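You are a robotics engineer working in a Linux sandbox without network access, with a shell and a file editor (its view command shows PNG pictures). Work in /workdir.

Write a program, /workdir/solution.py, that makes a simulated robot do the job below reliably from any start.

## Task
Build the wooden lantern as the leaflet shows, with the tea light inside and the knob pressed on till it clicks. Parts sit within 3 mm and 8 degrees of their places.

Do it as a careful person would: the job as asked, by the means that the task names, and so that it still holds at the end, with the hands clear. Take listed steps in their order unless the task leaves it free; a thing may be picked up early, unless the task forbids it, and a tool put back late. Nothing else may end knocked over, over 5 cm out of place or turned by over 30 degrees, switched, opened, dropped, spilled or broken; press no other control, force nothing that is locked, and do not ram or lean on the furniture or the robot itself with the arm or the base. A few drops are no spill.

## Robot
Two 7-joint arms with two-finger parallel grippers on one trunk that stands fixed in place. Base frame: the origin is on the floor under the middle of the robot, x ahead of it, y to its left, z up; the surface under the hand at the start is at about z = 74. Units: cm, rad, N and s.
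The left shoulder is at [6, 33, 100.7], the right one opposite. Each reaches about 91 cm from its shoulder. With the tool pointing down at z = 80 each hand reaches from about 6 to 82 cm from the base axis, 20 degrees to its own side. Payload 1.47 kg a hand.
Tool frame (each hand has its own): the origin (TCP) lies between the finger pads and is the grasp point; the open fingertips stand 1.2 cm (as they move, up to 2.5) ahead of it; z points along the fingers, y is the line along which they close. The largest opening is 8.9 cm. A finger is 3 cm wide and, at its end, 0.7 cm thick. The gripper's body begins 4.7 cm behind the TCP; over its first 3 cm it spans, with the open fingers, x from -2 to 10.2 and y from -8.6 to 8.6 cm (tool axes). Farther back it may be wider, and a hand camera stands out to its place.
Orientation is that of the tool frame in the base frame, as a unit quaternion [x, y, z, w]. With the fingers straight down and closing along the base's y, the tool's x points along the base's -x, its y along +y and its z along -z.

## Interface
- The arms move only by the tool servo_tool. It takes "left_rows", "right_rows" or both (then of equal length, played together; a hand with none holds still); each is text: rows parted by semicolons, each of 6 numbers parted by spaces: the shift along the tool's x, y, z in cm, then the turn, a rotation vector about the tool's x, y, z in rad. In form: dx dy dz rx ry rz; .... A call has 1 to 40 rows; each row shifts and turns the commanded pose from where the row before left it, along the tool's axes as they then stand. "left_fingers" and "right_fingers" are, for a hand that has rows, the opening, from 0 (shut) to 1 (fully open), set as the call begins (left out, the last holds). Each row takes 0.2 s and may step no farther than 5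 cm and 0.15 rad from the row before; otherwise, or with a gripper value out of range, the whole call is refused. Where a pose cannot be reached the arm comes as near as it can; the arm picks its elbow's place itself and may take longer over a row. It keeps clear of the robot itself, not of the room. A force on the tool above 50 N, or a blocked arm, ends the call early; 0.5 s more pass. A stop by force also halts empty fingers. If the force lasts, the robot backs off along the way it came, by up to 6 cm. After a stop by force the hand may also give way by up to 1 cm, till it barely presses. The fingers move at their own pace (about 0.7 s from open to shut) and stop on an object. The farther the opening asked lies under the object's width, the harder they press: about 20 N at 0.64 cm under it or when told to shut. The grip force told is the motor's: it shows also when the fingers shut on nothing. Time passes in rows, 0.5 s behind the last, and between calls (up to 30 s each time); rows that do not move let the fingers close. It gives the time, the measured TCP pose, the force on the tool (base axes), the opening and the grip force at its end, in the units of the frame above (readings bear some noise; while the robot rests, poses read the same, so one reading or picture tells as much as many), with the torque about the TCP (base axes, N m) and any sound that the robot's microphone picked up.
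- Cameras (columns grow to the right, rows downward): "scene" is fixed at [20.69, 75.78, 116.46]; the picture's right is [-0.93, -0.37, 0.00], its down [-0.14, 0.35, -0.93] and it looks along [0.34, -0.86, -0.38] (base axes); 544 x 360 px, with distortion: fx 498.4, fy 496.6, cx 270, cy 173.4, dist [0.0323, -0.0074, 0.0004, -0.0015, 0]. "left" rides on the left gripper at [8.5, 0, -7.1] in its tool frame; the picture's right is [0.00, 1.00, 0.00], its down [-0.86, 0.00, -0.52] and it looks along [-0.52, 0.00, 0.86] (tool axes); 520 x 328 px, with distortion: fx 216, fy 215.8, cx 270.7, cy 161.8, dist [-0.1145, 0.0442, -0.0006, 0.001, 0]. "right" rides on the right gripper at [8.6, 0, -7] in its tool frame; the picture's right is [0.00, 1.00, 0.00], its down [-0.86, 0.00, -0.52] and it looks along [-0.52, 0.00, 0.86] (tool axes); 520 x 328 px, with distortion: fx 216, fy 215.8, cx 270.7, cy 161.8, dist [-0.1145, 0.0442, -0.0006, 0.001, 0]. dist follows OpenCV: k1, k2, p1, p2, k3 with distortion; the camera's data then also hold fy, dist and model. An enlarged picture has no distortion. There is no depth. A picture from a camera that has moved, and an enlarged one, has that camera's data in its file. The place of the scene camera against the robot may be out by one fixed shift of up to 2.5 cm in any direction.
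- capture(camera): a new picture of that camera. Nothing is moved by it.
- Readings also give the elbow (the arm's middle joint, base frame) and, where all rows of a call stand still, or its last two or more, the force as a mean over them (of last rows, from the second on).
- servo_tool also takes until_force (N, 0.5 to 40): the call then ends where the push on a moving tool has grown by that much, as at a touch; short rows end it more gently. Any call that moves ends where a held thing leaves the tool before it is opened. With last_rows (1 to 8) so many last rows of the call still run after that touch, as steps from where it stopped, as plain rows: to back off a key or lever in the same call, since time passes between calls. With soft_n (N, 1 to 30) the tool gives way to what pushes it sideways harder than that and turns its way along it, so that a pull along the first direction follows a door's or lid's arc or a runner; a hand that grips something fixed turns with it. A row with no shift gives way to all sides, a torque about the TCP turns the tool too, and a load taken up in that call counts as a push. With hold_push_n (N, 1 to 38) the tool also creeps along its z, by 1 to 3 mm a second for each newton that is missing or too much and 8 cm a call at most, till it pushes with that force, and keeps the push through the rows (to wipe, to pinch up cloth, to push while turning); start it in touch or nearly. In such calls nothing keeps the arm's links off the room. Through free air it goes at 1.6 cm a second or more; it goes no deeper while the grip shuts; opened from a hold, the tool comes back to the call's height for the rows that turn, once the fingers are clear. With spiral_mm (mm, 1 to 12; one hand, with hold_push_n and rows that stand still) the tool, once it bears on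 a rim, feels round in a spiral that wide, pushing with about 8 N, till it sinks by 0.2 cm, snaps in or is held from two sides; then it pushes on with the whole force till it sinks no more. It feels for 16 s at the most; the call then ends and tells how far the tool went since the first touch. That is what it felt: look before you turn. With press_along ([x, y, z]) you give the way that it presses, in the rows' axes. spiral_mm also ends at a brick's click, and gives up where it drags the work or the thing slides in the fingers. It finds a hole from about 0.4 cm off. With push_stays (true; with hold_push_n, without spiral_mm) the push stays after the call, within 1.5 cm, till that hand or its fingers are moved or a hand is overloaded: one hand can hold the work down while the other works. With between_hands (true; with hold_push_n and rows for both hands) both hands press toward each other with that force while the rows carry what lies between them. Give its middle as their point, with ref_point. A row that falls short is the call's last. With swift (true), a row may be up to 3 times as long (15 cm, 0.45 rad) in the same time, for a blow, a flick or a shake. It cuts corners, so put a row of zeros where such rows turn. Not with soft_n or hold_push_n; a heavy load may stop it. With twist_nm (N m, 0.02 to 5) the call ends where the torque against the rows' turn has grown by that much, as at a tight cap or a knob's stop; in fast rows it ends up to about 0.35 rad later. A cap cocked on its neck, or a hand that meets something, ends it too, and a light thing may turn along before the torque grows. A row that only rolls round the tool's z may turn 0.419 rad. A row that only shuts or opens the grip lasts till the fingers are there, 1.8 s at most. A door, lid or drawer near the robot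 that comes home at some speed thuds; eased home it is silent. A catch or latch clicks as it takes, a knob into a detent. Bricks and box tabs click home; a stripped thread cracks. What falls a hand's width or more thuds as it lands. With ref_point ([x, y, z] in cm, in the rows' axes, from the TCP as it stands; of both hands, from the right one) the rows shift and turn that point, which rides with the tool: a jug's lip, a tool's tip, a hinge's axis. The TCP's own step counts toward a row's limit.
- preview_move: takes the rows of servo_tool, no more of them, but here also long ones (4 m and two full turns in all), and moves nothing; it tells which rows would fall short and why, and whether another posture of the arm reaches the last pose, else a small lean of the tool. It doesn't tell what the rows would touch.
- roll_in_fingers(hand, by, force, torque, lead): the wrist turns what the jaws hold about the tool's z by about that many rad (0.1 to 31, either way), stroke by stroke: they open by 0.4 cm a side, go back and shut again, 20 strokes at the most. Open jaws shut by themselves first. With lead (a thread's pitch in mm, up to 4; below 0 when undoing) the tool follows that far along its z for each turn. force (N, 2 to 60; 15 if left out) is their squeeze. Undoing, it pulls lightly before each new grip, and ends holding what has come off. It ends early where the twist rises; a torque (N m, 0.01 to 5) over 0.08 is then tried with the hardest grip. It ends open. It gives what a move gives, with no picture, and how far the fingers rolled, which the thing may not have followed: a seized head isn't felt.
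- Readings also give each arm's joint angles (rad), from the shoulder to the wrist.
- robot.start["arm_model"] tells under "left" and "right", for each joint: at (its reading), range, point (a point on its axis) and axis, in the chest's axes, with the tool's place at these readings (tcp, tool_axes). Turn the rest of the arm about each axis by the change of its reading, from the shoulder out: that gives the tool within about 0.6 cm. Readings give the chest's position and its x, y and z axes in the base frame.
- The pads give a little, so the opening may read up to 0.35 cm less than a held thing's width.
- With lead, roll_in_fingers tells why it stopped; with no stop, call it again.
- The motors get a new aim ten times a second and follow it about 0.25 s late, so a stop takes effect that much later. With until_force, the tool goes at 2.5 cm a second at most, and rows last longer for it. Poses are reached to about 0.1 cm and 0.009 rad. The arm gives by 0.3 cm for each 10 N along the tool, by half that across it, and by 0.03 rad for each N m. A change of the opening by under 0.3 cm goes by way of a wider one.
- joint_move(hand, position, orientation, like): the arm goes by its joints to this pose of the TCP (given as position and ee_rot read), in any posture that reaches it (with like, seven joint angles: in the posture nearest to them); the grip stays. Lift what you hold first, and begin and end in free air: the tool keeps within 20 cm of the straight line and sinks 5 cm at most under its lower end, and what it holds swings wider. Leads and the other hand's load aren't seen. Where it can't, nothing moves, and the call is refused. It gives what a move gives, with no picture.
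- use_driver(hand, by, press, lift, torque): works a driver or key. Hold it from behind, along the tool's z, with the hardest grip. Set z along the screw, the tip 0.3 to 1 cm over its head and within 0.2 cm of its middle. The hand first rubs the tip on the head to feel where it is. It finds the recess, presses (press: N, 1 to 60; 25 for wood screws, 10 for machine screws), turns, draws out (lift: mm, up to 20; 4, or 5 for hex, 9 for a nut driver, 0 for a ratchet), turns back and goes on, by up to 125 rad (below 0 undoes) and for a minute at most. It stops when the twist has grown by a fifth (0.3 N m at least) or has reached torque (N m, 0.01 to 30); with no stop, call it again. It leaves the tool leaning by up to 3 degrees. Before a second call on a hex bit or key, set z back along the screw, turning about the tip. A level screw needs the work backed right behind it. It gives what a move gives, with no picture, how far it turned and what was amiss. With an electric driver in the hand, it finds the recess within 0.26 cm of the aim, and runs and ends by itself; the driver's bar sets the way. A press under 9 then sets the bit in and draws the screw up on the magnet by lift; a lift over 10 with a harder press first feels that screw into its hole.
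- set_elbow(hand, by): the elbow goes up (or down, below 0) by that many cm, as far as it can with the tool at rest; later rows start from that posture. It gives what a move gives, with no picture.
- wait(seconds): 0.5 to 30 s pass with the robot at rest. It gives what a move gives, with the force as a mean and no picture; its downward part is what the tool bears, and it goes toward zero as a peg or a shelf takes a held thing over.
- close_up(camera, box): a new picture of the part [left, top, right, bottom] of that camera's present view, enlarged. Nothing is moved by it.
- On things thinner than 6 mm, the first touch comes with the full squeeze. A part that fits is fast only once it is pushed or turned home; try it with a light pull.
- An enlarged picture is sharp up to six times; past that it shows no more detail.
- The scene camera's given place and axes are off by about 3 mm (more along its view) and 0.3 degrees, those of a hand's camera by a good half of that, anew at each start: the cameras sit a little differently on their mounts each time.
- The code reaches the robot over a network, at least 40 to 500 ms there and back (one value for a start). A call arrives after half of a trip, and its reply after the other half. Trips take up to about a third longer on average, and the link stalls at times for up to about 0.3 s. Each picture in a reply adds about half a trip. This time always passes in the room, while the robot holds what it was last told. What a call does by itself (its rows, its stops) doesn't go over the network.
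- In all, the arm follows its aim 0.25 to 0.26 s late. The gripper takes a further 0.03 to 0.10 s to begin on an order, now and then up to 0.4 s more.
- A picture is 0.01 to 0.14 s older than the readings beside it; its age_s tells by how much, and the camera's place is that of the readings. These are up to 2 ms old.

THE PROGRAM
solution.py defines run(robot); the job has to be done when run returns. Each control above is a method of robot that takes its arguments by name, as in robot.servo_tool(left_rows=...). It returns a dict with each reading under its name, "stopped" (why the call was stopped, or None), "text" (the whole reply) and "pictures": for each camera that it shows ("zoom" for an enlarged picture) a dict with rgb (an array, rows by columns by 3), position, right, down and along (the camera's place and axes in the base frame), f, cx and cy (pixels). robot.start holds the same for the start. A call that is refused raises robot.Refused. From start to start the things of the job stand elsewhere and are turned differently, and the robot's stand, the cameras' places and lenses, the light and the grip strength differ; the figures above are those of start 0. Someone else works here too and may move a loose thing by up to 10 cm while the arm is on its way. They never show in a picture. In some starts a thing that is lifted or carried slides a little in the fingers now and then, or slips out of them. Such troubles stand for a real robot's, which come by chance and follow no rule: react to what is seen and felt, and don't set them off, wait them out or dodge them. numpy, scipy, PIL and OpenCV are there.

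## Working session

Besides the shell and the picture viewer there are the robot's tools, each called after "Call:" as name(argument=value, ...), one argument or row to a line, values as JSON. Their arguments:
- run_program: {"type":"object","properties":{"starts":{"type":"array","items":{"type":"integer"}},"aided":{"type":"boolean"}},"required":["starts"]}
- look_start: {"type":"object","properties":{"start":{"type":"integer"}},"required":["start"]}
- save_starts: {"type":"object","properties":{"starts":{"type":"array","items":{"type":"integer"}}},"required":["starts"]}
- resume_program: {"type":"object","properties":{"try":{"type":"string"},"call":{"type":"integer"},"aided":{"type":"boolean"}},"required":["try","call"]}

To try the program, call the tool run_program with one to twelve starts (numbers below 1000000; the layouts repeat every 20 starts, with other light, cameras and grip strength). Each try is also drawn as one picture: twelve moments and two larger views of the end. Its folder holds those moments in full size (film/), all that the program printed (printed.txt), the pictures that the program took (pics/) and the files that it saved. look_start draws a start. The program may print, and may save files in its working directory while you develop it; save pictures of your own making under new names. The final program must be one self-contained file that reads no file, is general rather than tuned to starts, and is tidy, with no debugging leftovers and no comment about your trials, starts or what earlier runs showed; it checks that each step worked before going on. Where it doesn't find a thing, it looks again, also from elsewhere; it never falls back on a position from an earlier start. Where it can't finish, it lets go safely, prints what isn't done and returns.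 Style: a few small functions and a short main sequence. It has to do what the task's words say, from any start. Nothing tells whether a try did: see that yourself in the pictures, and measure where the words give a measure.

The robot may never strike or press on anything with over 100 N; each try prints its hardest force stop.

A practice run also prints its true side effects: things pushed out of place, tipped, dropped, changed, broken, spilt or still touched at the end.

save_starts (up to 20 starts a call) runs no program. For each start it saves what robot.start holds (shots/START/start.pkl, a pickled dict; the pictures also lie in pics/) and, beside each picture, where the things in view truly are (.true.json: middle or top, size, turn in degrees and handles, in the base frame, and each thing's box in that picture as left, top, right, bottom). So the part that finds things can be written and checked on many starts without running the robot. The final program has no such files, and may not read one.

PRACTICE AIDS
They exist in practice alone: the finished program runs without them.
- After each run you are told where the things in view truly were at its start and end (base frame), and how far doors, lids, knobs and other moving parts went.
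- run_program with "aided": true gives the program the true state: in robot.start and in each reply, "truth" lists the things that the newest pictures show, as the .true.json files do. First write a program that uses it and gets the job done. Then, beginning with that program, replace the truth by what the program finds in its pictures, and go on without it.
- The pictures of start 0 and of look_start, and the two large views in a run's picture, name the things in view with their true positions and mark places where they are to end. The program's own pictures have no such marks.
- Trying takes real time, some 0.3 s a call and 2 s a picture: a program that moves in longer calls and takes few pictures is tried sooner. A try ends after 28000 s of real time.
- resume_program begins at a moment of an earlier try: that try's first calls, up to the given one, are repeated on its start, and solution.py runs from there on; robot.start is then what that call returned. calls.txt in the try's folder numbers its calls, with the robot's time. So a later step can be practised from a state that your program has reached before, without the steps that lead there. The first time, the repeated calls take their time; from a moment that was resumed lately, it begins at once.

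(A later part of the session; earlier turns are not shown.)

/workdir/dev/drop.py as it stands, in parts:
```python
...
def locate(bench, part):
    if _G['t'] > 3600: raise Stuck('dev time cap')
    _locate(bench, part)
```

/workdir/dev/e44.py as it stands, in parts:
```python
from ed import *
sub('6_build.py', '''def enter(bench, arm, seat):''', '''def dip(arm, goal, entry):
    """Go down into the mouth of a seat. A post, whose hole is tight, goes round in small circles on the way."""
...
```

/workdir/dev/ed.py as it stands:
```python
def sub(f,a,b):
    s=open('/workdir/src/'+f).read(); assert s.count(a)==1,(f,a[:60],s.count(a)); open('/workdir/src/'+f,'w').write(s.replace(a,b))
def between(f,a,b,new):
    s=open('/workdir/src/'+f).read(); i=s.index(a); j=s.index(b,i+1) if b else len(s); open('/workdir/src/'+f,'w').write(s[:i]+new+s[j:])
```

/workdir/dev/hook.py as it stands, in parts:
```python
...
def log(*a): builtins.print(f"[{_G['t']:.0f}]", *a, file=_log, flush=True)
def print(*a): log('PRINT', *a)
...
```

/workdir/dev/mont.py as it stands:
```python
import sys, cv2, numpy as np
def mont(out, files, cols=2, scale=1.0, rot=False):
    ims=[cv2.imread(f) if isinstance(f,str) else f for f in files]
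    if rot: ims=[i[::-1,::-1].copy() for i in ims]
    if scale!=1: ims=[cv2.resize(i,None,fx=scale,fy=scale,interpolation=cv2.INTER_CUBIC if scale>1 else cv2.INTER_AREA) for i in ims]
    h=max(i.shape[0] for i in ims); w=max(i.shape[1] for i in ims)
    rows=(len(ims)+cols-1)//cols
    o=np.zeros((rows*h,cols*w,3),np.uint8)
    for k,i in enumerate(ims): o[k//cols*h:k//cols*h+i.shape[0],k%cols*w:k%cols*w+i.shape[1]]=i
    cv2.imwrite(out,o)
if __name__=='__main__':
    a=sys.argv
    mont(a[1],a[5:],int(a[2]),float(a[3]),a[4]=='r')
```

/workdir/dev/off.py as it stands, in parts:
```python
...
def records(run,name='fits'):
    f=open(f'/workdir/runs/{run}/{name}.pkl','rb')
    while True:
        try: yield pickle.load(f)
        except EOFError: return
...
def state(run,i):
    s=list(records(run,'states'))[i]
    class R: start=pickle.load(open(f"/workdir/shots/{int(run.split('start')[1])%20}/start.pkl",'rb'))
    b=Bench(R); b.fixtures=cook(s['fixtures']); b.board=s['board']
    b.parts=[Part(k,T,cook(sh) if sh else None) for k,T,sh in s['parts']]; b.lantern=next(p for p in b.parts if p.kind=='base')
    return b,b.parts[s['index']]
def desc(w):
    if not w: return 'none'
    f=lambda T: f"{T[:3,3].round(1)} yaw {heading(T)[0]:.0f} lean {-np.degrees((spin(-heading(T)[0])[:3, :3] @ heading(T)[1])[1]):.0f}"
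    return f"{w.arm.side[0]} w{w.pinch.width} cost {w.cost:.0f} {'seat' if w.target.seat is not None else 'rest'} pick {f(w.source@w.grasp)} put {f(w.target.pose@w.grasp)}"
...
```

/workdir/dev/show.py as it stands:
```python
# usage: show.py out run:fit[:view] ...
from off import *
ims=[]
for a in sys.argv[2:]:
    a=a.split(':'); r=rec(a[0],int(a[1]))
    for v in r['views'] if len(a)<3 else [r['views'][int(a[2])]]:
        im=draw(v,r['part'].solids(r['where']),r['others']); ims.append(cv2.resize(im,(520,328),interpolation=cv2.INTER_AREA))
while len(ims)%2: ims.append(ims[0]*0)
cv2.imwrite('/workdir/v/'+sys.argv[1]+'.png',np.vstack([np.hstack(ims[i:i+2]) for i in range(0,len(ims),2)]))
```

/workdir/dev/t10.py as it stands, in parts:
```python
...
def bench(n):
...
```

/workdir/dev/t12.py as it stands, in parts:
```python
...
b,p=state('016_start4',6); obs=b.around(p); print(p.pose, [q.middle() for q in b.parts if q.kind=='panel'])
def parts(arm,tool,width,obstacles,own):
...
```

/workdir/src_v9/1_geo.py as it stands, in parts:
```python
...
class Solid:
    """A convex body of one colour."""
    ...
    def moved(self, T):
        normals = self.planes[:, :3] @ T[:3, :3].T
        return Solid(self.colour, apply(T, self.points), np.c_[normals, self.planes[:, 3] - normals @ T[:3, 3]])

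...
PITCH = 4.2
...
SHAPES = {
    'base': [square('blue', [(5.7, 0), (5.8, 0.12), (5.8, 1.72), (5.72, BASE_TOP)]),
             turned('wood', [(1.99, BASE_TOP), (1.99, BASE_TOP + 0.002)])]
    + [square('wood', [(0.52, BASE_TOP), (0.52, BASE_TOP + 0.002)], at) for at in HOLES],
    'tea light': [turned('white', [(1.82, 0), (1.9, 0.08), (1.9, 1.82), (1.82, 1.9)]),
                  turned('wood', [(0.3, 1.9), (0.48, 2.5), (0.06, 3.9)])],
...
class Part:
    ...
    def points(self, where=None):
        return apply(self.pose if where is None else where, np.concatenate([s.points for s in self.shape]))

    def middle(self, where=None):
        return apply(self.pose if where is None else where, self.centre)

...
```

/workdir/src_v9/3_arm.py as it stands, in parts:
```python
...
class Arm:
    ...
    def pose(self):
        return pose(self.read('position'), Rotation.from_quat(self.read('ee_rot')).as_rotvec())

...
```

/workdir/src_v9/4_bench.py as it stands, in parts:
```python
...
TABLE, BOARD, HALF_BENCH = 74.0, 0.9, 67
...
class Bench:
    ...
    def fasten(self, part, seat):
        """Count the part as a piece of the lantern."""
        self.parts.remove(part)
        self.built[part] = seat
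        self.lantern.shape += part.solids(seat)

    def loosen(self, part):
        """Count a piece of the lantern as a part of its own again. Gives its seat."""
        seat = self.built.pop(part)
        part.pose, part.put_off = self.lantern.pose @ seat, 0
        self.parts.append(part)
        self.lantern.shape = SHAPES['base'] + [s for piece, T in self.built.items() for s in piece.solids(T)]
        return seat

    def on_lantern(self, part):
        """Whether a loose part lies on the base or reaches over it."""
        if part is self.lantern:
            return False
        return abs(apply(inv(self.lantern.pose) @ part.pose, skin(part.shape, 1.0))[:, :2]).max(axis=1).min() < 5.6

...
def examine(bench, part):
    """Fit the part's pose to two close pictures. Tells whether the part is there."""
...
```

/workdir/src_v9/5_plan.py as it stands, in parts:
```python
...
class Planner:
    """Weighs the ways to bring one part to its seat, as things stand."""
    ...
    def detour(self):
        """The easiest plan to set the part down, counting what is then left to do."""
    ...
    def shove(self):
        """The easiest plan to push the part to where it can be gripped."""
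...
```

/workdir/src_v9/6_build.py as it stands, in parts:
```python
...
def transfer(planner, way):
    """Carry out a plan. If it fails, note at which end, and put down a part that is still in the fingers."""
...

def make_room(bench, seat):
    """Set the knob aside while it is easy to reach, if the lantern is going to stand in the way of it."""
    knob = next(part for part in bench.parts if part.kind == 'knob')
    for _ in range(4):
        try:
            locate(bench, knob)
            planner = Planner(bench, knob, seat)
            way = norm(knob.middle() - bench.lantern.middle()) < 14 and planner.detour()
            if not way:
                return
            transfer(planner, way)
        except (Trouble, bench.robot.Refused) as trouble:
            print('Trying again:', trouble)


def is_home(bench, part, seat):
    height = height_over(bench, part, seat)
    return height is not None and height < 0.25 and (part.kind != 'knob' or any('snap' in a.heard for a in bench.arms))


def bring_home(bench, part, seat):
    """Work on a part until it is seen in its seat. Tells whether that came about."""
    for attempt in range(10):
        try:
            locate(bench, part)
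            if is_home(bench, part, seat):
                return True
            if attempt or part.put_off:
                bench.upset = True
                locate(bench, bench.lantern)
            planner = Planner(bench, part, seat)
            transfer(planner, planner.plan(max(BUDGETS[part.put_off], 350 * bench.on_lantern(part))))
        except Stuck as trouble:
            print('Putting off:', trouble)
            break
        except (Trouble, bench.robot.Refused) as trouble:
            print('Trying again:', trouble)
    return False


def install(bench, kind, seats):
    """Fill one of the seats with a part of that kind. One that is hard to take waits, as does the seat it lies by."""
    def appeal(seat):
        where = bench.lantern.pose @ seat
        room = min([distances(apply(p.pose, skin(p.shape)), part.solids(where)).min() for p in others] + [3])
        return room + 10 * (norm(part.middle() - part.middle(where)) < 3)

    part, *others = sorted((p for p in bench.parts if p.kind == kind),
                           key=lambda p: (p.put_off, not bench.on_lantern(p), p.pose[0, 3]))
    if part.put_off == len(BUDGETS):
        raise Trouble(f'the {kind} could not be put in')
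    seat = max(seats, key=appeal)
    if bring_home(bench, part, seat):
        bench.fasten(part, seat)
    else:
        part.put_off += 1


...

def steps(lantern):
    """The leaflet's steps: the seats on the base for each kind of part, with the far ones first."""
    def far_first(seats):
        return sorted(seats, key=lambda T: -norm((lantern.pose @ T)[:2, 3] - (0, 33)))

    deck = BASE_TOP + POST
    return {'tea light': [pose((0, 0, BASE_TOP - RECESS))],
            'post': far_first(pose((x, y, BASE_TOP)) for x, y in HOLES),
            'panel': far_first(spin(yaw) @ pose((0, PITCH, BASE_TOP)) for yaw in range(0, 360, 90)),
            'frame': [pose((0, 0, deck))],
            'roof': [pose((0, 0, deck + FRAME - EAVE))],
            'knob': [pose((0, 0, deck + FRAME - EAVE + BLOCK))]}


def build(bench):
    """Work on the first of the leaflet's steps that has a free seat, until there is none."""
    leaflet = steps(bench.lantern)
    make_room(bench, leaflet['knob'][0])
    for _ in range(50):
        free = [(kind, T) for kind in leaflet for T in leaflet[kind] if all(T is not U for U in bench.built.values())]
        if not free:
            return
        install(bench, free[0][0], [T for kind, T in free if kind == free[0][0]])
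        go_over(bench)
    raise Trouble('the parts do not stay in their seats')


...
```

View /workdir/runs/037_start81/film.png

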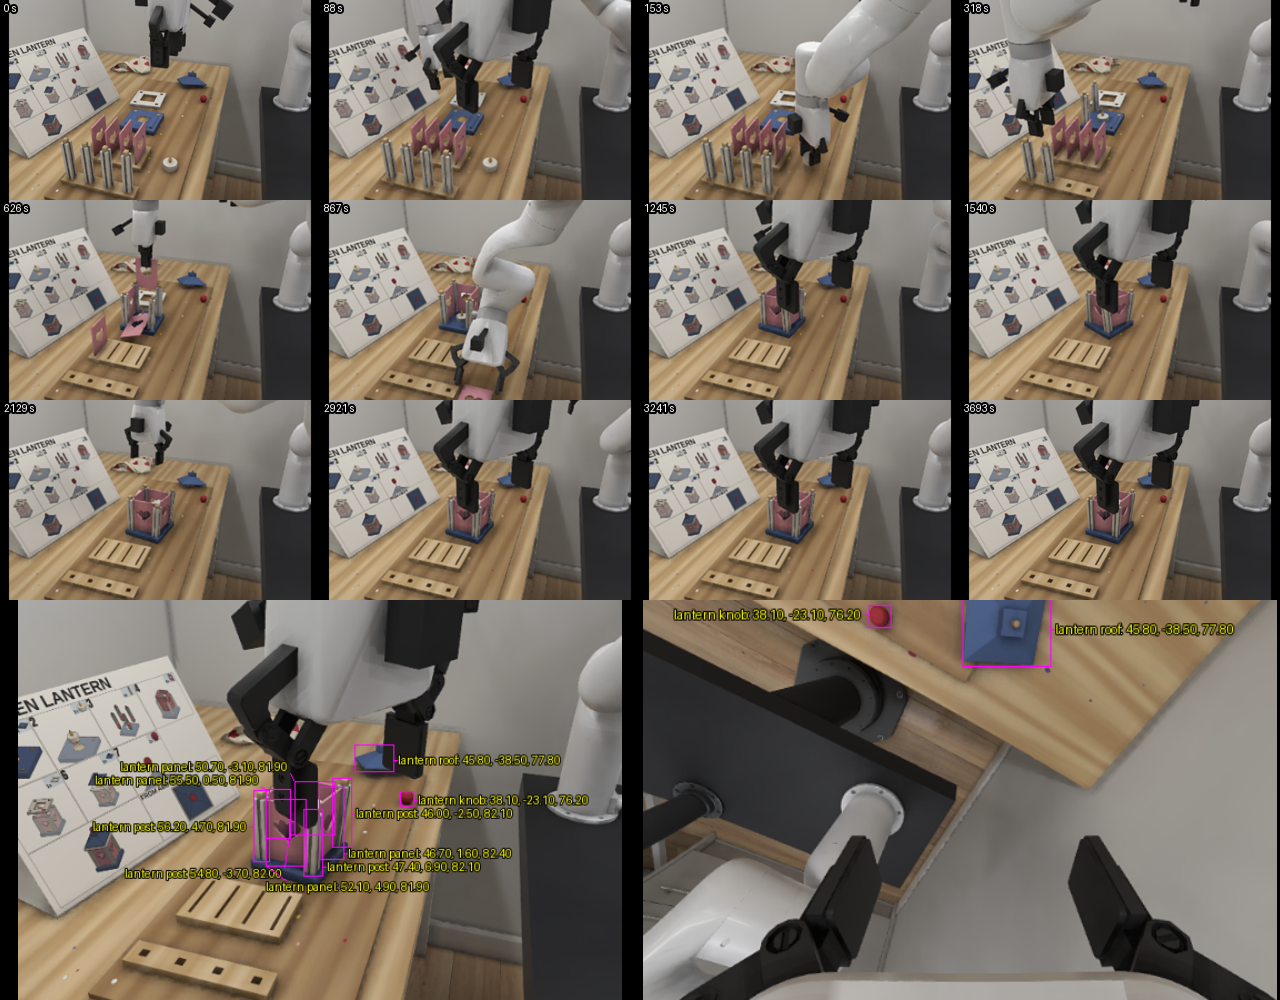

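```bash
cd /workdir/dev; python3 show.py a 037_start81:44 037_start81:51:0 037_start81:55 037_start81:57 037_start81:84; awk '$1>=316 && $1<=334' ../runs/037_start81/trace.txt | cut -c1-120
```

```text
316 688.1 servo l travel/enter/seat_load [50.68, -1.32, 99.24] F [0.3, 0.7, -0.1] w 0.42 20.8 q [ 0.3   0.33  0.42  1.57
318 690.0 servo l enter/seat_load/transfer [50.56, -1.38, 98.48] F [0.3, 0.4, -0.3] w 0.42 20.9 q [ 0.3   0.33  0.42  1.
319 691.2 servo l settle/enter/seat_load [50.53, -1.31, 97.75] F [-0.1, 0.4, -0.8] w 0.42 20.8 q [ 0.3   0.33  0.42  1.6
320 692.3 servo l settle/enter/seat_load [50.54, -1.32, 97.78] F [1.1, -0.3, -0.4] w 0.42 20.8 q [ 0.3   0.33  0.42  1.6
321 693.3 servo l settle/enter/seat_load [50.57, -1.42, 97.79] F [0.0, -0.4, -0.8] w 0.42 20.4 q [ 0.3   0.33  0.42  1.6
322 694.3 servo l settle/enter/seat_load [50.68, -1.38, 97.79] F [-0.8, -0.9, -0.8] w 0.42 21.0 q [ 0.3   0.33  0.42  1.
323 695.3 servo l settle/enter/seat_load [50.53, -1.3, 97.75] F [-0.4, -0.4, -0.2] w 0.42 20.6 q [ 0.3   0.33  0.42  1.6
324 696.3 servo l settle/enter/seat_load [50.67, -1.39, 97.73] F [0.5, 0.3, -0.1] w 0.42 20.5 q [ 0.3   0.33  0.42  1.62
325 697.3 servo l settle/enter/seat_load [50.62, -1.28, 97.7] F [0.3, 0.2, -0.1] w 0.42 21.0 q [ 0.3   0.33  0.42  1.62 
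326 698.2 servo l settle/enter/seat_load [50.57, -1.4, 97.73] F [0.1, 0.6, 0.0] w 0.42 21.3 q [ 0.3   0.33  0.42  1.62 -
327 699.3 servo l settle/enter/seat_load [50.68, -1.36, 97.71] F [-0.6, -0.2, 0.4] w 0.42 20.7 q [ 0.3   0.33  0.42  1.6
328 700.3 servo l settle/enter/seat_load [50.67, -1.36, 97.7] F [-0.1, 0.6, -0.9] w 0.42 20.7 q [ 0.3   0.33  0.42  1.62
329 703.5 servo l dip/enter/seat_load [50.68, -1.28, 96.66] F [1.3, -0.1, 0.0] w 0.42 20.4 q [ 0.3   0.33  0.42  1.66 -0
330 709.1 servo l lower/press_home/seat_load [50.67, -1.42, 87.55] F [-0.9, 0.7, 4.3] w 0.42 21.3 q [ 0.31  0.42  0.39  
331 711.1 servo l press_home/seat_load/transfer [50.77, -1.47, 87.2] F [-2.8, 2.2, 9.4] w 0.42 21.1 q [ 0.31  0.43  0.39
332 712.3 servo l press_home/seat_load/transfer [50.62, -1.42, 87.22] F [0.8, -1.2, 0.2] w 0.42 20.6 q [ 0.31  0.42  0.3
333 713.5 servo l grip/let_go/transfer [50.62, -1.38, 87.19] F [-0.3, 0.1, 1.0] w 1.6 0.1 q [ 0.31  0.43  0.39  1.8  -0.
334 715.5 servo l let_go/transfer/transfer [50.61, -1.36, 92.27] F [-0.4, 0.4, 0.3] w 1.6 0.0 q [ 0.3   0.36  0.41  1.73
```

View /workdir/v/a.png

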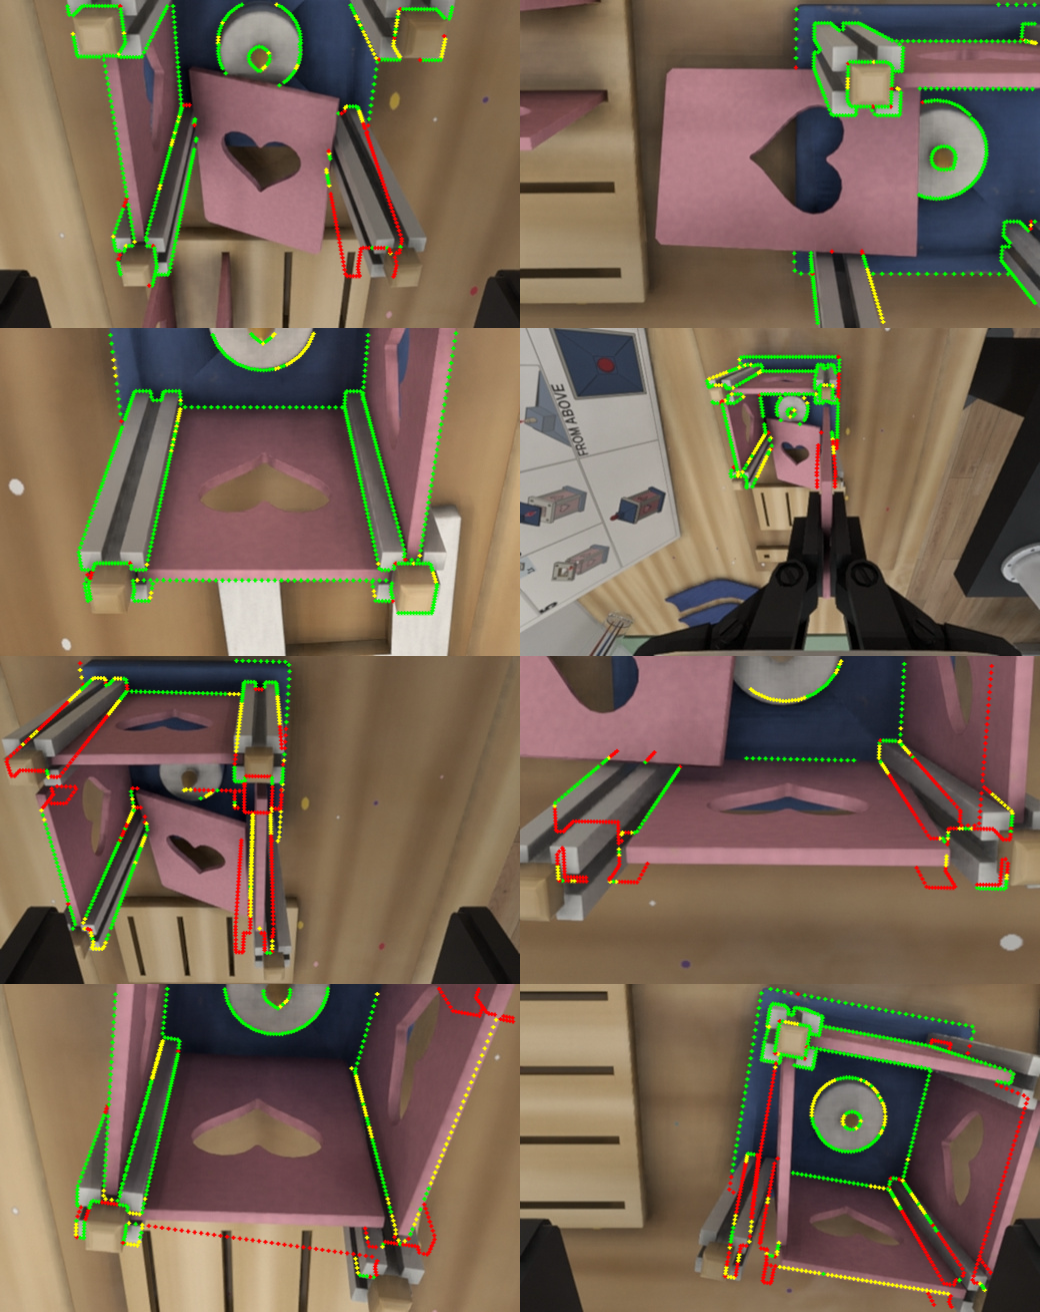

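```bash
cd /workdir/dev; cat > t54.py <<'E'
from off import *
run=sys.argv[1]; S=list(records(run,'states'))
for n in map(int,sys.argv[2:]):
    i=[s['n'] for s in S].index(n); b,p=state(run,i)
    for a in b.arms: a.wall=b.board[1,3]-67
    seat=steps(b.lantern)['panel'][-1]
    wedged=[q for q in b.parts if q.kind=='panel' and b.on_lantern(q)]
    print(n,[(q.middle().round(),b.on_lantern(q)) for q in b.parts if q.kind=='panel'])
    t=time.time(); print(' aside',desc(Planner(b,p,seat).detour()),round(time.time()-t))
    for w in wedged:
        P=Planner(b,w,seat); print(' wedged',desc(P.detour()),'|',desc(P.shove()))
        if p is not w: b.parts.remove(p); P=Planner(b,w,seat); print('  without',desc(P.detour()))
E
python3 t54.py 037_start81 272 307; grep -h "plan panel\|Putting" ../runs/029_start118/log.txt 2>/dev/null | head; grep "plan panel\|Putting\|DROP" ../runs/037_start76/log.txt ../runs/036_start66/log.txt | cut -c9-150 | head -40
```

```text
272 [(array([55.,  5., 78.]), np.True_), (array([57., 16., 80.]), np.False_), (array([61., 16., 80.]), np.False_)]
 aside r w7.3 cost 99 rest pick [55.5 16.2 84.4] yaw 0 lean 37 put [ 61.4 -36.8  77.3] yaw 270 lean -52 12
 wedged l w7.3 cost 533 rest pick [55.3  7.7 79.2] yaw 87 lean -2 put [41.2 32.2 77.3] yaw 90 lean 7 | none
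  without l w7.3 cost 533 rest pick [55.3  7.7 79.2] yaw 87 lean -2 put [41.2 32.2 77.3] yaw 90 lean 7
307 [(array([55.,  5., 78.]), np.True_), (array([61., 16., 80.]), np.False_)]
 aside r w7.3 cost 98 rest pick [59.5 16.2 84.4] yaw 0 lean 45 put [ 61.4 -36.7  77.3] yaw 270 lean -45 12
 wedged l w7.3 cost 484 rest pick [55.3  7.7 79.2] yaw 87 lean -2 put [41.2 32.2 77.3] yaw 90 lean 7 | none
  without l w7.3 cost 125 rest pick [55.5  8.  79.6] yaw -88 lean 23 put [41.2 26.8 77.8] yaw 90 lean 15
037_start76/log.txt:[497] plan panel l w0.4 cost 6 seat pick [44 16 85] yaw 90 lean -0 [ 35 -24   0  43 -66] put [54 -2 87] yaw 89 lean 0 [ 53
037_start76/log.txt:[516] DROP panel [44.78 14.82 92.91]
037_start76/log.txt:[578] PRINT Putting off: the panel is hard to take where it lies
037_start76/log.txt:[656] PRINT Putting off: the panel is hard to take where it lies
037_start76/log.txt:[677] plan panel l w0.4 cost 15 seat pick [52 16 85] yaw 90 lean -0 [ 42 -20   0  46 -70] put [54 -2 87] yaw 89 lean 0 [ 5
037_start76/log.txt:[699] DROP panel [52.89  8.57 95.88]
037_start76/log.txt:[761] plan panel l w0.4 cost 321 rest pick [46  7 80] yaw -61 lean 2 [  37  -55   64   58 -131] put [41 29 81] yaw 144 lea
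037_start76/log.txt:[895] PRINT Putting off: the panel is hard to take where it lies
037_start76/log.txt:[982] plan panel l w0.4 cost 3 seat pick [56 16 85] yaw 90 lean -0 [ 46 -19   0  48 -71] put [53 -1 87] yaw 101 lean 0 [ 5
037_start76/log.txt:[1055] plan panel l w7.3 cost 129 rest pick [35 32 77] yaw 134 lean 9 [ 24  -7  11  30 -27] put [36 32 77] yaw 90 lean 15 
037_start76/log.txt:[1124] plan panel l w7.3 cost 63 seat pick [36 34 77] yaw 90 lean -52 [  32   31   38   64 -160] put [49 -4 91] yaw -79 le
037_start76/log.txt:[1322] plan panel l w7.3 cost 142 rest pick [45 16 81] yaw 180 lean -11 [ 31 -24   5  21  30] put [35 26 80] yaw 180 lean 
037_start76/log.txt:[1431] plan panel l w7.3 cost 134 rest pick [37 26 77] yaw 180 lean -5 [ 23 -15   9  19  26] put [36 16 77] yaw 270 lean 0
037_start76/log.txt:[1503] plan panel l w7.3 cost 69 seat pick [36 20 77] yaw 90 lean -52 [  27    6   56   55 -154] put [47  4 89] yaw -79 le
037_start76/log.txt:[1706] plan panel l w0.4 cost 4 seat pick [49 16 85] yaw 90 lean 1 [ 41 -21   1  50 -70] put [44 -3 87] yaw 101 lean 0 [ 4
037_start76/log.txt:[1727] DROP panel [47.29 10.83 94.63]
037_start76/log.txt:[1789] plan panel r w7.3 cost 87 rest pick [57 12 78] yaw 182 lean -0 [ 61  41   0  61 -39] put [ 56 -36  77] yaw 90 lean 
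037_start76/log.txt:[1870] plan panel r w7.3 cost 44 seat pick [ 56 -37  77] yaw -90 lean -53 [ 50 -23  38  73 144] put [42 -3 89] yaw 11 lean
037_start76/log.txt:[1921] plan panel l w7.3 cost 173 rest pick [ 56 -28  77] yaw 90 lean -37 [ 62 -46  31  36 -71] put [36 26 78] yaw 270 lea
037_start76/log.txt:[1992] plan panel l w7.3 cost 63 seat pick [36 34 77] yaw 90 lean -52 [  32   32   37   64 -160] put [46 -2 91] yaw 191 le
037_start76/log.txt:[2191] DROP frame [ 54.79 -15.81  87.25]
037_start76/log.txt:[2410] DROP knob [ 49.9  -23.69  84.69]
037_start76/log.txt:[2498] PRINT Putting off: the knob is hard to take where it lies
036_start66/log.txt:[317] DROP post [62.15 -3.62 86.71]
036_start66/log.txt:[530] plan panel r w0.4 cost 16 seat pick [59 11 85] yaw -90 lean -8 [60 38  5 60 55] put [69 -6 87] yaw -89 lean -7 [61 2
036_start66/log.txt:[555] DROP panel [59.06 10.98 92.9 ]
036_start66/log.txt:[622] PRINT Putting off: the panel is hard to take where it lies
036_start66/log.txt:[677] plan panel r w0.4 cost 21 seat pick [63 11 85] yaw -90 lean -15 [61 34 11 58 62] put [69 -7 87] yaw -89 lean -15 [60
036_start66/log.txt:[750] plan panel l w0.4 cost 20 seat pick [67 12 85] yaw 90 lean -22 [ 55 -13  20  54 -91] put [ 65 -11  90] yaw 180 lean 
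036_start66/log.txt:[816] plan panel l w0.4 cost 8 seat pick [71 11 85] yaw 90 lean -8 [ 61 -16   6  65 -77] put [65 -2 87] yaw 180 lean -7 [ 
036_start66/log.txt:[892] plan panel r w7.3 cost 85 rest pick [49 11 77] yaw 179 lean -1 [ 54  46   0  46 -47] put [ 48 -15  77] yaw 135 lean 
036_start66/log.txt:[969] plan panel r w7.3 cost 48 seat pick [ 48 -14  77] yaw 135 lean -53 [  38   45   56   56 -143] put [59 -7 89] yaw 0 l
036_start66/log.txt:[1182] DROP roof [ 64.14 -13.97  93.92]
036_start66/log.txt:[1345] PRINT Putting off: the roof is not to be found
036_start66/log.txt:[1483] PRINT Putting off: the roof is not to be found
036_start66/log.txt:[2031] PRINT Putting off: the roof is not to be found
036_start66/log.txt:[2199] PRINT Putting off: the roof is not to be found
```

```bash
cd /workdir/dev; python3 - <<'E'
from ed import *
between('6_build.py','def make_room(','def is_home(','''def set_aside(bench, part, seat, in_the_way):
    """Move a part to a free place on the board, if it is seen to be in the way."""
    for _ in range(4):
        try:
            locate(bench, part)
            planner = Planner(bench, part, seat)
            way = in_the_way(part) and planner.detour()
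            if not way:
                return
            transfer(planner, way)
        except (Trouble, bench.robot.Refused) as trouble:
            print('Trying again:', trouble)


def adjoin(seat, other):
    return norm((seat - other)[:2, 3]) < PITCH + 1


def open_corner(bench, corner):
    """Take out the panels that would keep a post from being set right in that seat."""
    for panel in [p for p, seat in bench.built.items() if p.kind == 'panel' and adjoin(seat, corner)]:
        bench.loosen(panel)
    for panel in [p for p in bench.parts if p.kind == 'panel' and bench.on_lantern(p)]:
        set_aside(bench, panel, steps(bench.lantern)['panel'][0], bench.on_lantern)


''')
sub('6_build.py','''def bring_home(''','''def seen_home(bench, part, seat):
    with contextlib.suppress(Trouble, bench.robot.Refused):
        return examine(bench, part) and is_home(bench, part, seat)


def between_upright_posts(bench, seats):
    """Those of the panels' seats whose posts are seen to stand straight."""
    for post, corner in list(bench.built.items()):
        if post.kind == 'post' and any(adjoin(seat, corner) for seat in seats):
            if not seen_home(bench, post, bench.loosen(post)):
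                seats = [seat for seat in seats if not adjoin(seat, corner)]
            bench.fasten(post, corner)
    return seats


def bring_home(''')
sub('6_build.py','''                locate(bench, bench.lantern)
            planner = Planner(bench, part, seat)
''','''                locate(bench, bench.lantern)
            if part.kind == 'post':
                open_corner(bench, seat)
            planner = Planner(bench, part, seat)
''')
between('6_build.py','''    seat = max(seats, key=appeal)''','def steps(','''    jammed = kind == 'panel' and not bench.on_lantern(part) and any(map(bench.on_lantern, others))
    usable = between_upright_posts(bench, seats) if jammed else seats
    seat = max(usable or seats, key=appeal)
    if not usable:
        set_aside(bench, part, seat, lambda panel: panel.pose[2, 2] > 0.9)
    if usable and bring_home(bench, part, seat):
        bench.fasten(part, seat)
    else:
        part.put_off += 1


def go_over(bench):
    """After a mishap, once nothing lies on the lantern, count each post or panel that has left its seat as loose."""
    if bench.upset and not any(map(bench.on_lantern, bench.parts)) and all(p.kind != 'frame' for p in bench.built):
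        bench.upset = False
        for part, seat in list(bench.built.items()):
            if part.kind in ('post', 'panel') and seen_home(bench, part, bench.loosen(part)):
                bench.fasten(part, seat)


''')
sub('6_build.py','''    leaflet = steps(bench.lantern)
    make_room(bench, leaflet['knob'][0])
''','''    leaflet, knob = steps(bench.lantern), next(part for part in bench.parts if part.kind == 'knob')
    set_aside(bench, knob, leaflet['knob'][0], lambda part: norm(part.middle() - bench.lantern.middle()) < 14)
''')
E
cat > mkres.py <<'E'
# usage: mkres.py run n [put_off-of-on-lantern] -> dev/res.py, restores the bench as it was at the plan of call n
from off import *
import base64
run,n=sys.argv[1],int(sys.argv[2]); s=next(s for s in records(run,'states') if s['n']==n)
st=pickle.load(open(f"/workdir/shots/{int(run.split('start')[1])%20}/start.pkl",'rb'))
s['start']={k:st[k] for k in ('arm_model','chest position')}
open('/workdir/dev/res.py','w').write(f'''

import base64
_S = pickle.loads(base64.b64decode({base64.b64encode(pickle.dumps(s))!r}))
_cook = lambda raw: [Solid(c, p, pl.astype(float)) for c, p, pl in raw]
_run2 = run
def run(robot):
    class R:
        def __getattr__(s, n): return getattr(robot, n)
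    r = R(); r.start = dict(_S['start'], **robot.start)
    r.start['pictures'] = {{c: robot.capture(camera=c)['pictures'][c] for c in ('left', 'right')}}
    _run2(r)
def prepare(b):
    global steps
    b.fixtures, b.board, b.upset = _cook(_S['fixtures']), _S['board'], True
    b.parts = [Part(k, T) for k, T, sh in _S['parts']]; b.lantern = next(p for p in b.parts if p.kind == 'base')
    have = [s.points.mean(axis=0) for s in _cook(next(sh for k, T, sh in _S['parts'] if sh))]
    L = steps(b.lantern); steps = lambda l: L
    for k in L:
        for T in L[k]:
            if any(norm(SHAPES[k][0].moved(T).points.mean(axis=0) - h) < 0.05 for h in have):
                p = Part(k, b.lantern.pose @ T); b.parts.append(p); b.fasten(p, T)
    for a, m in zip(b.arms, _S['mounts']):
        a.mount_error, a.wall = m, b.board[1, 3] - HALF_BENCH
    b.arm = max(b.arms, key=lambda a: norm(a.aim[:3, 3] - a.rest[:3, 3]))
    log('restored', [p.kind for p in b.built], [p.kind for p in b.parts])
''')
E
python3 mkres.py 037_start81 307; cd ..; ./mk.sh dev/hook.py dev/res.py; sed -n '305,310p' runs/037_start81/calls.txt | cut -c1-100
```

```text
305 664.2 s close_up
306 668.0 s servo_tool
307 668.3 s close_up
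308 673.8 s servo_tool
309 674.9 s servo_tool
310 675.2 s close_up
```

Call:
resume_program(
  try="037_start81",
  call=307,
  aided=true,
)

```text
start 81: the program ran to its end; ended at 1552 s after 380 calls; force stops 0; side effects: none; picture: runs/038_start81/film.png
truly, at the start (base frame, cm): battery tea light middle [40.6, 16.4, 76.8], turned 54.0 degrees; lantern post middle [47.5, 28.0, 81.3], turned -90.0 degrees; lantern post middle [52.5, 28.0, 81.3], turned -90.0 degrees; lantern post middle [57.5, 28.0, 81.3], turned -90.0 degrees; lantern post middle [62.5, 28.0, 81.3], turned -90.0 degrees; lantern panel middle [49.0, 16.0, 80.1], turned -90.0 degrees; lantern panel middle [53.0, 16.0, 80.1], turned -90.0 degrees; lantern panel middle [57.0, 16.0, 80.1], turned -90.0 degrees; lantern panel middle [61.0, 16.0, 80.1], turned -90.0 degrees; lantern frame middle [58.5, -17.5, 75.5], turned -86.0 degrees; lantern roof middle [45.8, -38.4, 77.9], turned -63.0 degrees; lantern knob middle [38.1, -23.1, 76.2], turned -88.0 degrees; lantern base middle [55.0, -1.5, 75.8], turned -90.0 degrees; lantern project board middle [51.0, -1.5, 75.1], turned -90.0 degrees; lantern leaflet middle [84.1, 1.5, 87.3], turned -102.0 degrees
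truly, at the end (base frame, cm): battery tea light middle [55.2, -1.3, 78.0], turned 146.0 degrees; lantern post middle [59.3, -5.8, 81.9], turned -93.0 degrees; lantern post middle [59.7, 2.6, 81.9], turned -93.0 degrees; lantern post middle [50.9, -5.4, 81.9], turned -93.0 degrees; lantern post middle [51.3, 3.0, 81.9], turned -93.0 degrees; lantern panel middle [59.5, -1.6, 81.9], turned -93.0 degrees; lantern panel middle [55.5, 2.8, 81.9], turned -3.0 degrees; lantern panel middle [55.1, -5.6, 81.9], turned -3.0 degrees; lantern panel middle [51.1, -1.2, 81.9], turned -92.0 degrees; lantern frame middle [55.3, -1.3, 87.8], turned -93.0 degrees; lantern roof middle [55.4, -1.3, 90.7], turned 177.0 degrees; lantern knob middle [55.4, -1.3, 94.1], turned -78.0 degrees
```

```bash
cd /workdir; ls; cat mk.sh; wc -l src/*; ls runs | tail -20
```

```text
__pycache__
dev
mk.sh
pics
runs
shots
solution.py
src
src_v1
src_v2
src_v3
src_v4
src_v5
src_v6
src_v7
src_v8
src_v9
start0
v
#!/bin/sh
cd /workdir; cat src/[1-9]_*.py "$@" > solution.py; python3 -m py_compile solution.py
  222 src/1_geo.py
  291 src/2_vision.py
  240 src/3_arm.py
  266 src/4_bench.py
  267 src/5_plan.py
  344 src/6_build.py
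 1630 total
035_start126
035_start127
035_start206
036_start65
036_start66
036_start67
036_start68
036_start69
036_start71
036_start72
036_start73
037_start76
037_start78
037_start79
037_start80
037_start81
037_start82
037_start83
037_start84
038_start81
```

```bash
cd /workdir; cat src/6_build.py
```

```text
# ---------------------------------------------------------------- taking and seating

IN_HAND = (0.15, 0.1, 0.15, 0.004, 0.03, 0.004)
SLIDES = list(itertools.product((0, 0.8, 1.6), (0, 10, -10, 20, -20)))
BUDGETS = (50, 200, 350) + 4 * (DEAREST,)
NUDGES = [(0, 0), (0.09, 0.09), (-0.09, -0.09), (0, 0), (-0.15, 0.18), (0.15, -0.18), (0.2, 0.27), (-0.2, -0.27)]


def height_over(bench, part, seat):
    """How high the part stands over its seat; None where it is not in line with it."""
    offset = inv(bench.lantern.pose @ seat) @ part.pose
    x, y, height = part.middle(offset) - part.centre
    upright = abs(offset[2, 2]) if part.kind in REVERSIBLE else offset[2, 2]
    leaning = upright < np.cos(np.radians(2.5 if part.kind == 'post' else 7))
    aside = max(abs(x) / 2, abs(y), 4.5 * abs(offset[1, 0])) if part.kind == 'panel' else np.hypot(x, y)
    return None if leaning or aside > 0.4 else height


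def take(bench, part, way):
    """Look once more at the part from just above it, and grip it.

    Where that look disagrees twice with the same closer examination, the part is taken to be hidden from there.
    """
    arm, width, part.pose, goal = way.arm, way.pinch.width, way.source, way.source @ way.grasp
    above = part.points()[:, 2].max() + 4.3 - goal[2, 3]
    arm.travel(shifted(goal, above * backward(goal)), bench.around(), min(width + SPARE, OPEN))
    where, score = fit([arm.view(framing(part))], part, part.pose, FLAT, bench.around(part))
    if score > 0.5:
        part.pose, goal = where, where @ way.grasp
    elif norm(part.middle() - part.doubted_at) > 0.5:
        part.doubted_at = part.middle()
        raise Trouble(f'the {part.kind} is not where it was')
    touched = arm.move(goal, 0.5, until_force=5)
    if norm((arm.pose - goal)[:3, 3]) > (0.25 if touched else 0.8):
        raise Trouble(f'the hand met something on its way to the {part.kind}')
    arm.settle(goal, (0, 0, 0), (0.08, 0.08, 0.06))
    arm.grip(max(width - 1.3, 0))
    if abs(arm.opening - width) > min(0.35, 0.6 * width):
        raise Trouble(f'the fingers did not close on the {part.kind}')
    arm.load, arm.held, arm.width = part, inv(way.grasp), arm.opening


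def lift(arm):
    """Draw the load up gently; one that does not come is left as it was."""
    start, kind = arm.aim, arm.load.kind
    if arm.move(shifted(start, 2 * backward(start)), 0.3, until_force=12):
        arm.move(start, 0.3)
        arm.load = None
        raise Trouble(f'the {kind} is caught')


def take_aim(bench, arm):
    """Measure how the load sits in the fingers and where the lantern stands; step back if the load hides it."""
    part, lantern, pads = arm.load, bench.lantern, arm.pose @ pose((0, 0, 1.2))
    views, best = [arm.view(np.r_[framing(part, 1.5), framing(lantern)])], 0.45
    found = None
    for sunk, turn in SLIDES:
        guess = raised(pads @ spin(turn, 1) @ inv(pads) @ part.pose, -sunk)
        where, score = fit(views, part, guess, IN_HAND, bench.around(part), pads)
        if score > best:
            found, best = where, score + 0.08
        if best > 0.85:
            break
    if found is None:
        raise Trouble(f'the {part.kind} is not in the fingers as it was')
    part.pose, arm.held = found, inv(arm.pose) @ found
    where, score = fit(views, lantern, lantern.pose, FLAT, bench.around(lantern))
    if score > 0.5:
        lantern.pose = where if views[0].covers(views[0].project(lantern.middle())) else lantern.pose
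        return
    hover = inv(lantern.pose) @ arm.aim
    arm.travel(shifted(arm.aim, (*-5 * arm.aim[:2, 0], 3)), bench.around(part))
    if not refit_lantern(bench, [arm.view(framing(lantern, 2))]):
        raise Trouble('the lantern is not as it was')
    arm.travel(lantern.pose @ hover, bench.around(part))


def dip(arm, goal, entry):
    """Go down into the mouth of a seat. A post, whose hole is tight, goes round in small circles on the way."""
    if arm.load.kind == 'post':
        circles = [shifted(goal, (0.13 * np.cos(k), 0.13 * np.sin(k), entry + 0.1 - 0.05 * k)) for k in range(1, 14)]
        arm.play(circles + [raised(goal, entry - 0.6), raised(goal, entry - 0.7)], until_force=12)
    else:
        arm.move(raised(goal, max(entry - 0.9, 0)), 0.1, until_force=5)


def enter(bench, arm, seat):
    """Feel the load into the mouth of its seat. Gives the tool's pose for the load being home."""
    kind, entry = arm.load.kind, HANDLING[arm.load.kind].entry
    arm.travel(raised(bench.lantern.pose @ seat @ inv(arm.held), entry + 1.8), bench.around(arm.load))
    for x, y in NUDGES:
        take_aim(bench, arm)
        goal = bench.lantern.pose @ seat @ pose((0 if kind == 'panel' else x, y, 0)) @ inv(arm.held)
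        arm.move(raised(goal, entry + 1), 0.6, until_force=6)
        if not arm.settle(raised(goal, entry + 0.25), arm.held[:3, 3], (0.05, 0.05, 0.2)):
            dip(arm, goal, entry)
        if arm.pose[2, 3] - goal[2, 3] < entry - 0.35:
            return goal
        arm.glide(arm.line(raised(goal, entry + 1.8), 0.6))
    raise Trouble(f'the {kind} does not go into its seat')


def lower(arm, goal):
    """Go down to a pose, and on after a light touch."""
    for _ in range(4):
        if not arm.move(goal, 0.4, until_force=8):
            return


def press_home(arm, goal):
    """Push the load down until it bears on its seat; the knob, until it clicks."""
    if arm.aim[2, 3] - goal[2, 3] > 0.5:
        lower(arm, raised(goal, 0.3))
    for depth in np.arange(0.4, 3, 0.3):
        stopped = arm.move(raised(goal, -depth), 0.12, until_force=35)
        if stopped or arm.read('wrist_force')[2] > HANDLING[arm.load.kind].press or 'snap' in arm.heard:
            break
    arm.move(raised(goal, arm.pose[2, 3] - goal[2, 3]), 0.3)


def straighten(arm, home):
    """Set a post upright that leans in its hole."""
    foot, axis = arm.load.pose[:3, 3], arm.load.pose[:3, 2]
    if arm.load.kind == 'post' and norm(foot - home[:3, 3]) < 0.8 and axis[2] > 0.95:
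        arm.move(pose(foot, np.cross(axis, (0, 0, 1))) @ pose(-foot) @ arm.aim, 0.2, until_force=6)


def seat_load(bench, arm, target):
    """Bring the load into its seat. One that is in the seat's mouth already is only pushed on."""
    home = bench.lantern.pose @ target.seat
    straighten(arm, home)
    height, short = height_over(bench, arm.load, target.seat), target.pose[2, 3] - home[2, 3]
    if height is not None and height < HANDLING[arm.load.kind].entry - 0.2:
        goal = raised(arm.aim, -height)
    else:
        lift(arm)
        goal = enter(bench, arm, target.seat)
    if short > 1:
        lower(arm, raised(goal, short))
    else:
        press_home(arm, goal)


def set_down(bench, arm, where):
    goal = where @ inv(arm.held)
    arm.travel(raised(goal, 2), bench.around(arm.load))
    arm.move(raised(goal, -0.6), 0.2, until_force=4)


def put_back(bench, arm, where):
    """Set the load down where it was; failing that, lower it until it bears on something."""
    for _ in range(2):
        with contextlib.suppress(Trouble, arm.robot.Refused):
            return arm.load and set_down(bench, arm, where)
    if arm.load:
        arm.move(raised(arm.aim, TABLE - arm.load.points()[:, 2].min()), 0.4, until_force=4)


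def let_go(arm):
    """Open the fingers, and draw them back."""
    arm.load = None
    arm.grip(min(arm.opening + 1.2, OPEN))
    arm.glide(arm.line(arm.within_reach(shifted(arm.aim, 5 * backward(arm.aim))), 1.0))


def shove(bench, arm, way):
    """Set the fingertips down behind a part, and push it along."""
    start, shift = way.source @ way.grasp, (way.target.pose - way.source)[:3, 3]
    arm.travel(shifted(start, 4 * backward(start)), bench.around(), SPARE)
    arm.move(raised(start, -0.1), 0.3, until_force=2)
    arm.move(shifted(arm.aim, shift * (1 + 0.8 / norm(shift))), 0.4, until_force=6)
    arm.move(shifted(arm.aim, -0.5 * shift / norm(shift)), 0.3)


def transfer(planner, way):
    """Carry out a plan. If it fails, note at which end, and put down a part that is still in the fingers."""
    bench, part = planner.bench, planner.part
    arm, lay_on_lantern = bench.use(way.arm), bench.on_lantern(part)
    try:
        if way.pinch is SHOVE:
            shove(bench, arm, way)
            part.pose = way.target.pose
            part.failures.append((arm, way.source @ way.grasp))
            return
        take(bench, part, way)
        way = way._replace(source=part.pose)
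        if way.target.seat is None:
            lift(arm)
            set_down(bench, arm, way.target.pose)
            part.moves += 1
        else:
            seat_load(bench, arm, way.target)
            part.pose = bench.lantern.pose @ way.target.seat
    except (Trouble, arm.robot.Refused):
        part.failures.append((arm, (way.target.pose if arm.load else way.source) @ way.grasp))
        if arm.load:
            put_back(bench, arm, planner.refuge(way) if lay_on_lantern else way.source)
        raise
    finally:
        let_go(arm)


# ---------------------------------------------------------------- the job

def set_aside(bench, part, seat, in_the_way):
    """Move a part to a free place on the board, if it is seen to be in the way."""
    for _ in range(4):
        try:
            locate(bench, part)
            planner = Planner(bench, part, seat)
            way = in_the_way(part) and planner.detour()
            if not way:
                return
            transfer(planner, way)
        except (Trouble, bench.robot.Refused) as trouble:
            print('Trying again:', trouble)


def adjoin(seat, other):
    return norm((seat - other)[:2, 3]) < PITCH + 1


def open_corner(bench, corner):
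    """Take out the panels that would keep a post from being set right in that seat."""
    for panel in [p for p, seat in bench.built.items() if p.kind == 'panel' and adjoin(seat, corner)]:
        bench.loosen(panel)
    for panel in [p for p in bench.parts if p.kind == 'panel' and bench.on_lantern(p)]:
        set_aside(bench, panel, steps(bench.lantern)['panel'][0], bench.on_lantern)


def is_home(bench, part, seat):
    height = height_over(bench, part, seat)
    return height is not None and height < 0.25 and (part.kind != 'knob' or any('snap' in a.heard for a in bench.arms))


def seen_home(bench, part, seat):
    with contextlib.suppress(Trouble, bench.robot.Refused):
        return examine(bench, part) and is_home(bench, part, seat)


def between_upright_posts(bench, seats):
    """Those of the panels' seats whose posts are seen to stand straight."""
    for post, corner in list(bench.built.items()):
        if post.kind == 'post' and any(adjoin(seat, corner) for seat in seats):
            if not seen_home(bench, post, bench.loosen(post)):
                seats = [seat for seat in seats if not adjoin(seat, corner)]
            bench.fasten(post, corner)
    return seats


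def bring_home(bench, part, seat):
    """Work on a part until it is seen in its seat. Tells whether that came about."""
    for attempt in range(10):
        try:
            locate(bench, part)
            if is_home(bench, part, seat):
                return True
            if attempt or part.put_off:
                bench.upset = True
                locate(bench, bench.lantern)
            if part.kind == 'post':
                open_corner(bench, seat)
            planner = Planner(bench, part, seat)
            transfer(planner, planner.plan(max(BUDGETS[part.put_off], 350 * bench.on_lantern(part))))
        except Stuck as trouble:
            print('Putting off:', trouble)
            break
        except (Trouble, bench.robot.Refused) as trouble:
            print('Trying again:', trouble)
    return False


def install(bench, kind, seats):
    """Fill one of the seats with a part of that kind. One that is hard to take waits, as does the seat it lies by."""
    def appeal(seat):
        where = bench.lantern.pose @ seat
        room = min([distances(apply(p.pose, skin(p.shape)), part.solids(where)).min() for p in others] + [3])
        return room + 10 * (norm(part.middle() - part.middle(where)) < 3)

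    part, *others = sorted((p for p in bench.parts if p.kind == kind),
                           key=lambda p: (p.put_off, not bench.on_lantern(p), p.pose[0, 3]))
    if part.put_off == len(BUDGETS):
        raise Trouble(f'the {kind} could not be put in')
    jammed = kind == 'panel' and not bench.on_lantern(part) and any(map(bench.on_lantern, others))
    usable = between_upright_posts(bench, seats) if jammed else seats
    seat = max(usable or seats, key=appeal)
    if not usable:
        set_aside(bench, part, seat, lambda panel: panel.pose[2, 2] > 0.9)
    if usable and bring_home(bench, part, seat):
        bench.fasten(part, seat)
    else:
        part.put_off += 1


def go_over(bench):
    """After a mishap, once nothing lies on the lantern, count each post or panel that has left its seat as loose."""
    if bench.upset and not any(map(bench.on_lantern, bench.parts)) and all(p.kind != 'frame' for p in bench.built):
        bench.upset = False
        for part, seat in list(bench.built.items()):
            if part.kind in ('post', 'panel') and seen_home(bench, part, bench.loosen(part)):
                bench.fasten(part, seat)


def steps(lantern):
    """The leaflet's steps: the seats on the base for each kind of part, with the far ones first."""
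    def far_first(seats):
        return sorted(seats, key=lambda T: -norm((lantern.pose @ T)[:2, 3] - (0, 33)))

    deck = BASE_TOP + POST
    return {'tea light': [pose((0, 0, BASE_TOP - RECESS))],
            'post': far_first(pose((x, y, BASE_TOP)) for x, y in HOLES),
            'panel': far_first(spin(yaw) @ pose((0, PITCH, BASE_TOP)) for yaw in range(0, 360, 90)),
            'frame': [pose((0, 0, deck))],
            'roof': [pose((0, 0, deck + FRAME - EAVE))],
            'knob': [pose((0, 0, deck + FRAME - EAVE + BLOCK))]}


def build(bench):
    """Work on the first of the leaflet's steps that has a free seat, until there is none."""
    leaflet, knob = steps(bench.lantern), next(part for part in bench.parts if part.kind == 'knob')
    set_aside(bench, knob, leaflet['knob'][0], lambda part: norm(part.middle() - bench.lantern.middle()) < 14)
    for _ in range(50):
        free = [(kind, T) for kind in leaflet for T in leaflet[kind] if all(T is not U for U in bench.built.values())]
        if not free:
            return
        install(bench, free[0][0], [T for kind, T in free if kind == free[0][0]])
        go_over(bench)
    raise Trouble('the parts do not stay in their seats')


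def run(robot):
    bench = Bench(robot)
    try:
        prepare(bench)
        build(bench)
        print('The lantern is built.')
    except (Trouble, robot.Refused) as trouble:
        left = [part.kind for part in bench.parts if part is not bench.lantern]
        print(f'Not done: {trouble}. Not in place:', ', '.join(left) or 'all parts')
    for arm in bench.arms:
        with contextlib.suppress(Trouble, robot.Refused):
            park(arm, bench.around())
```

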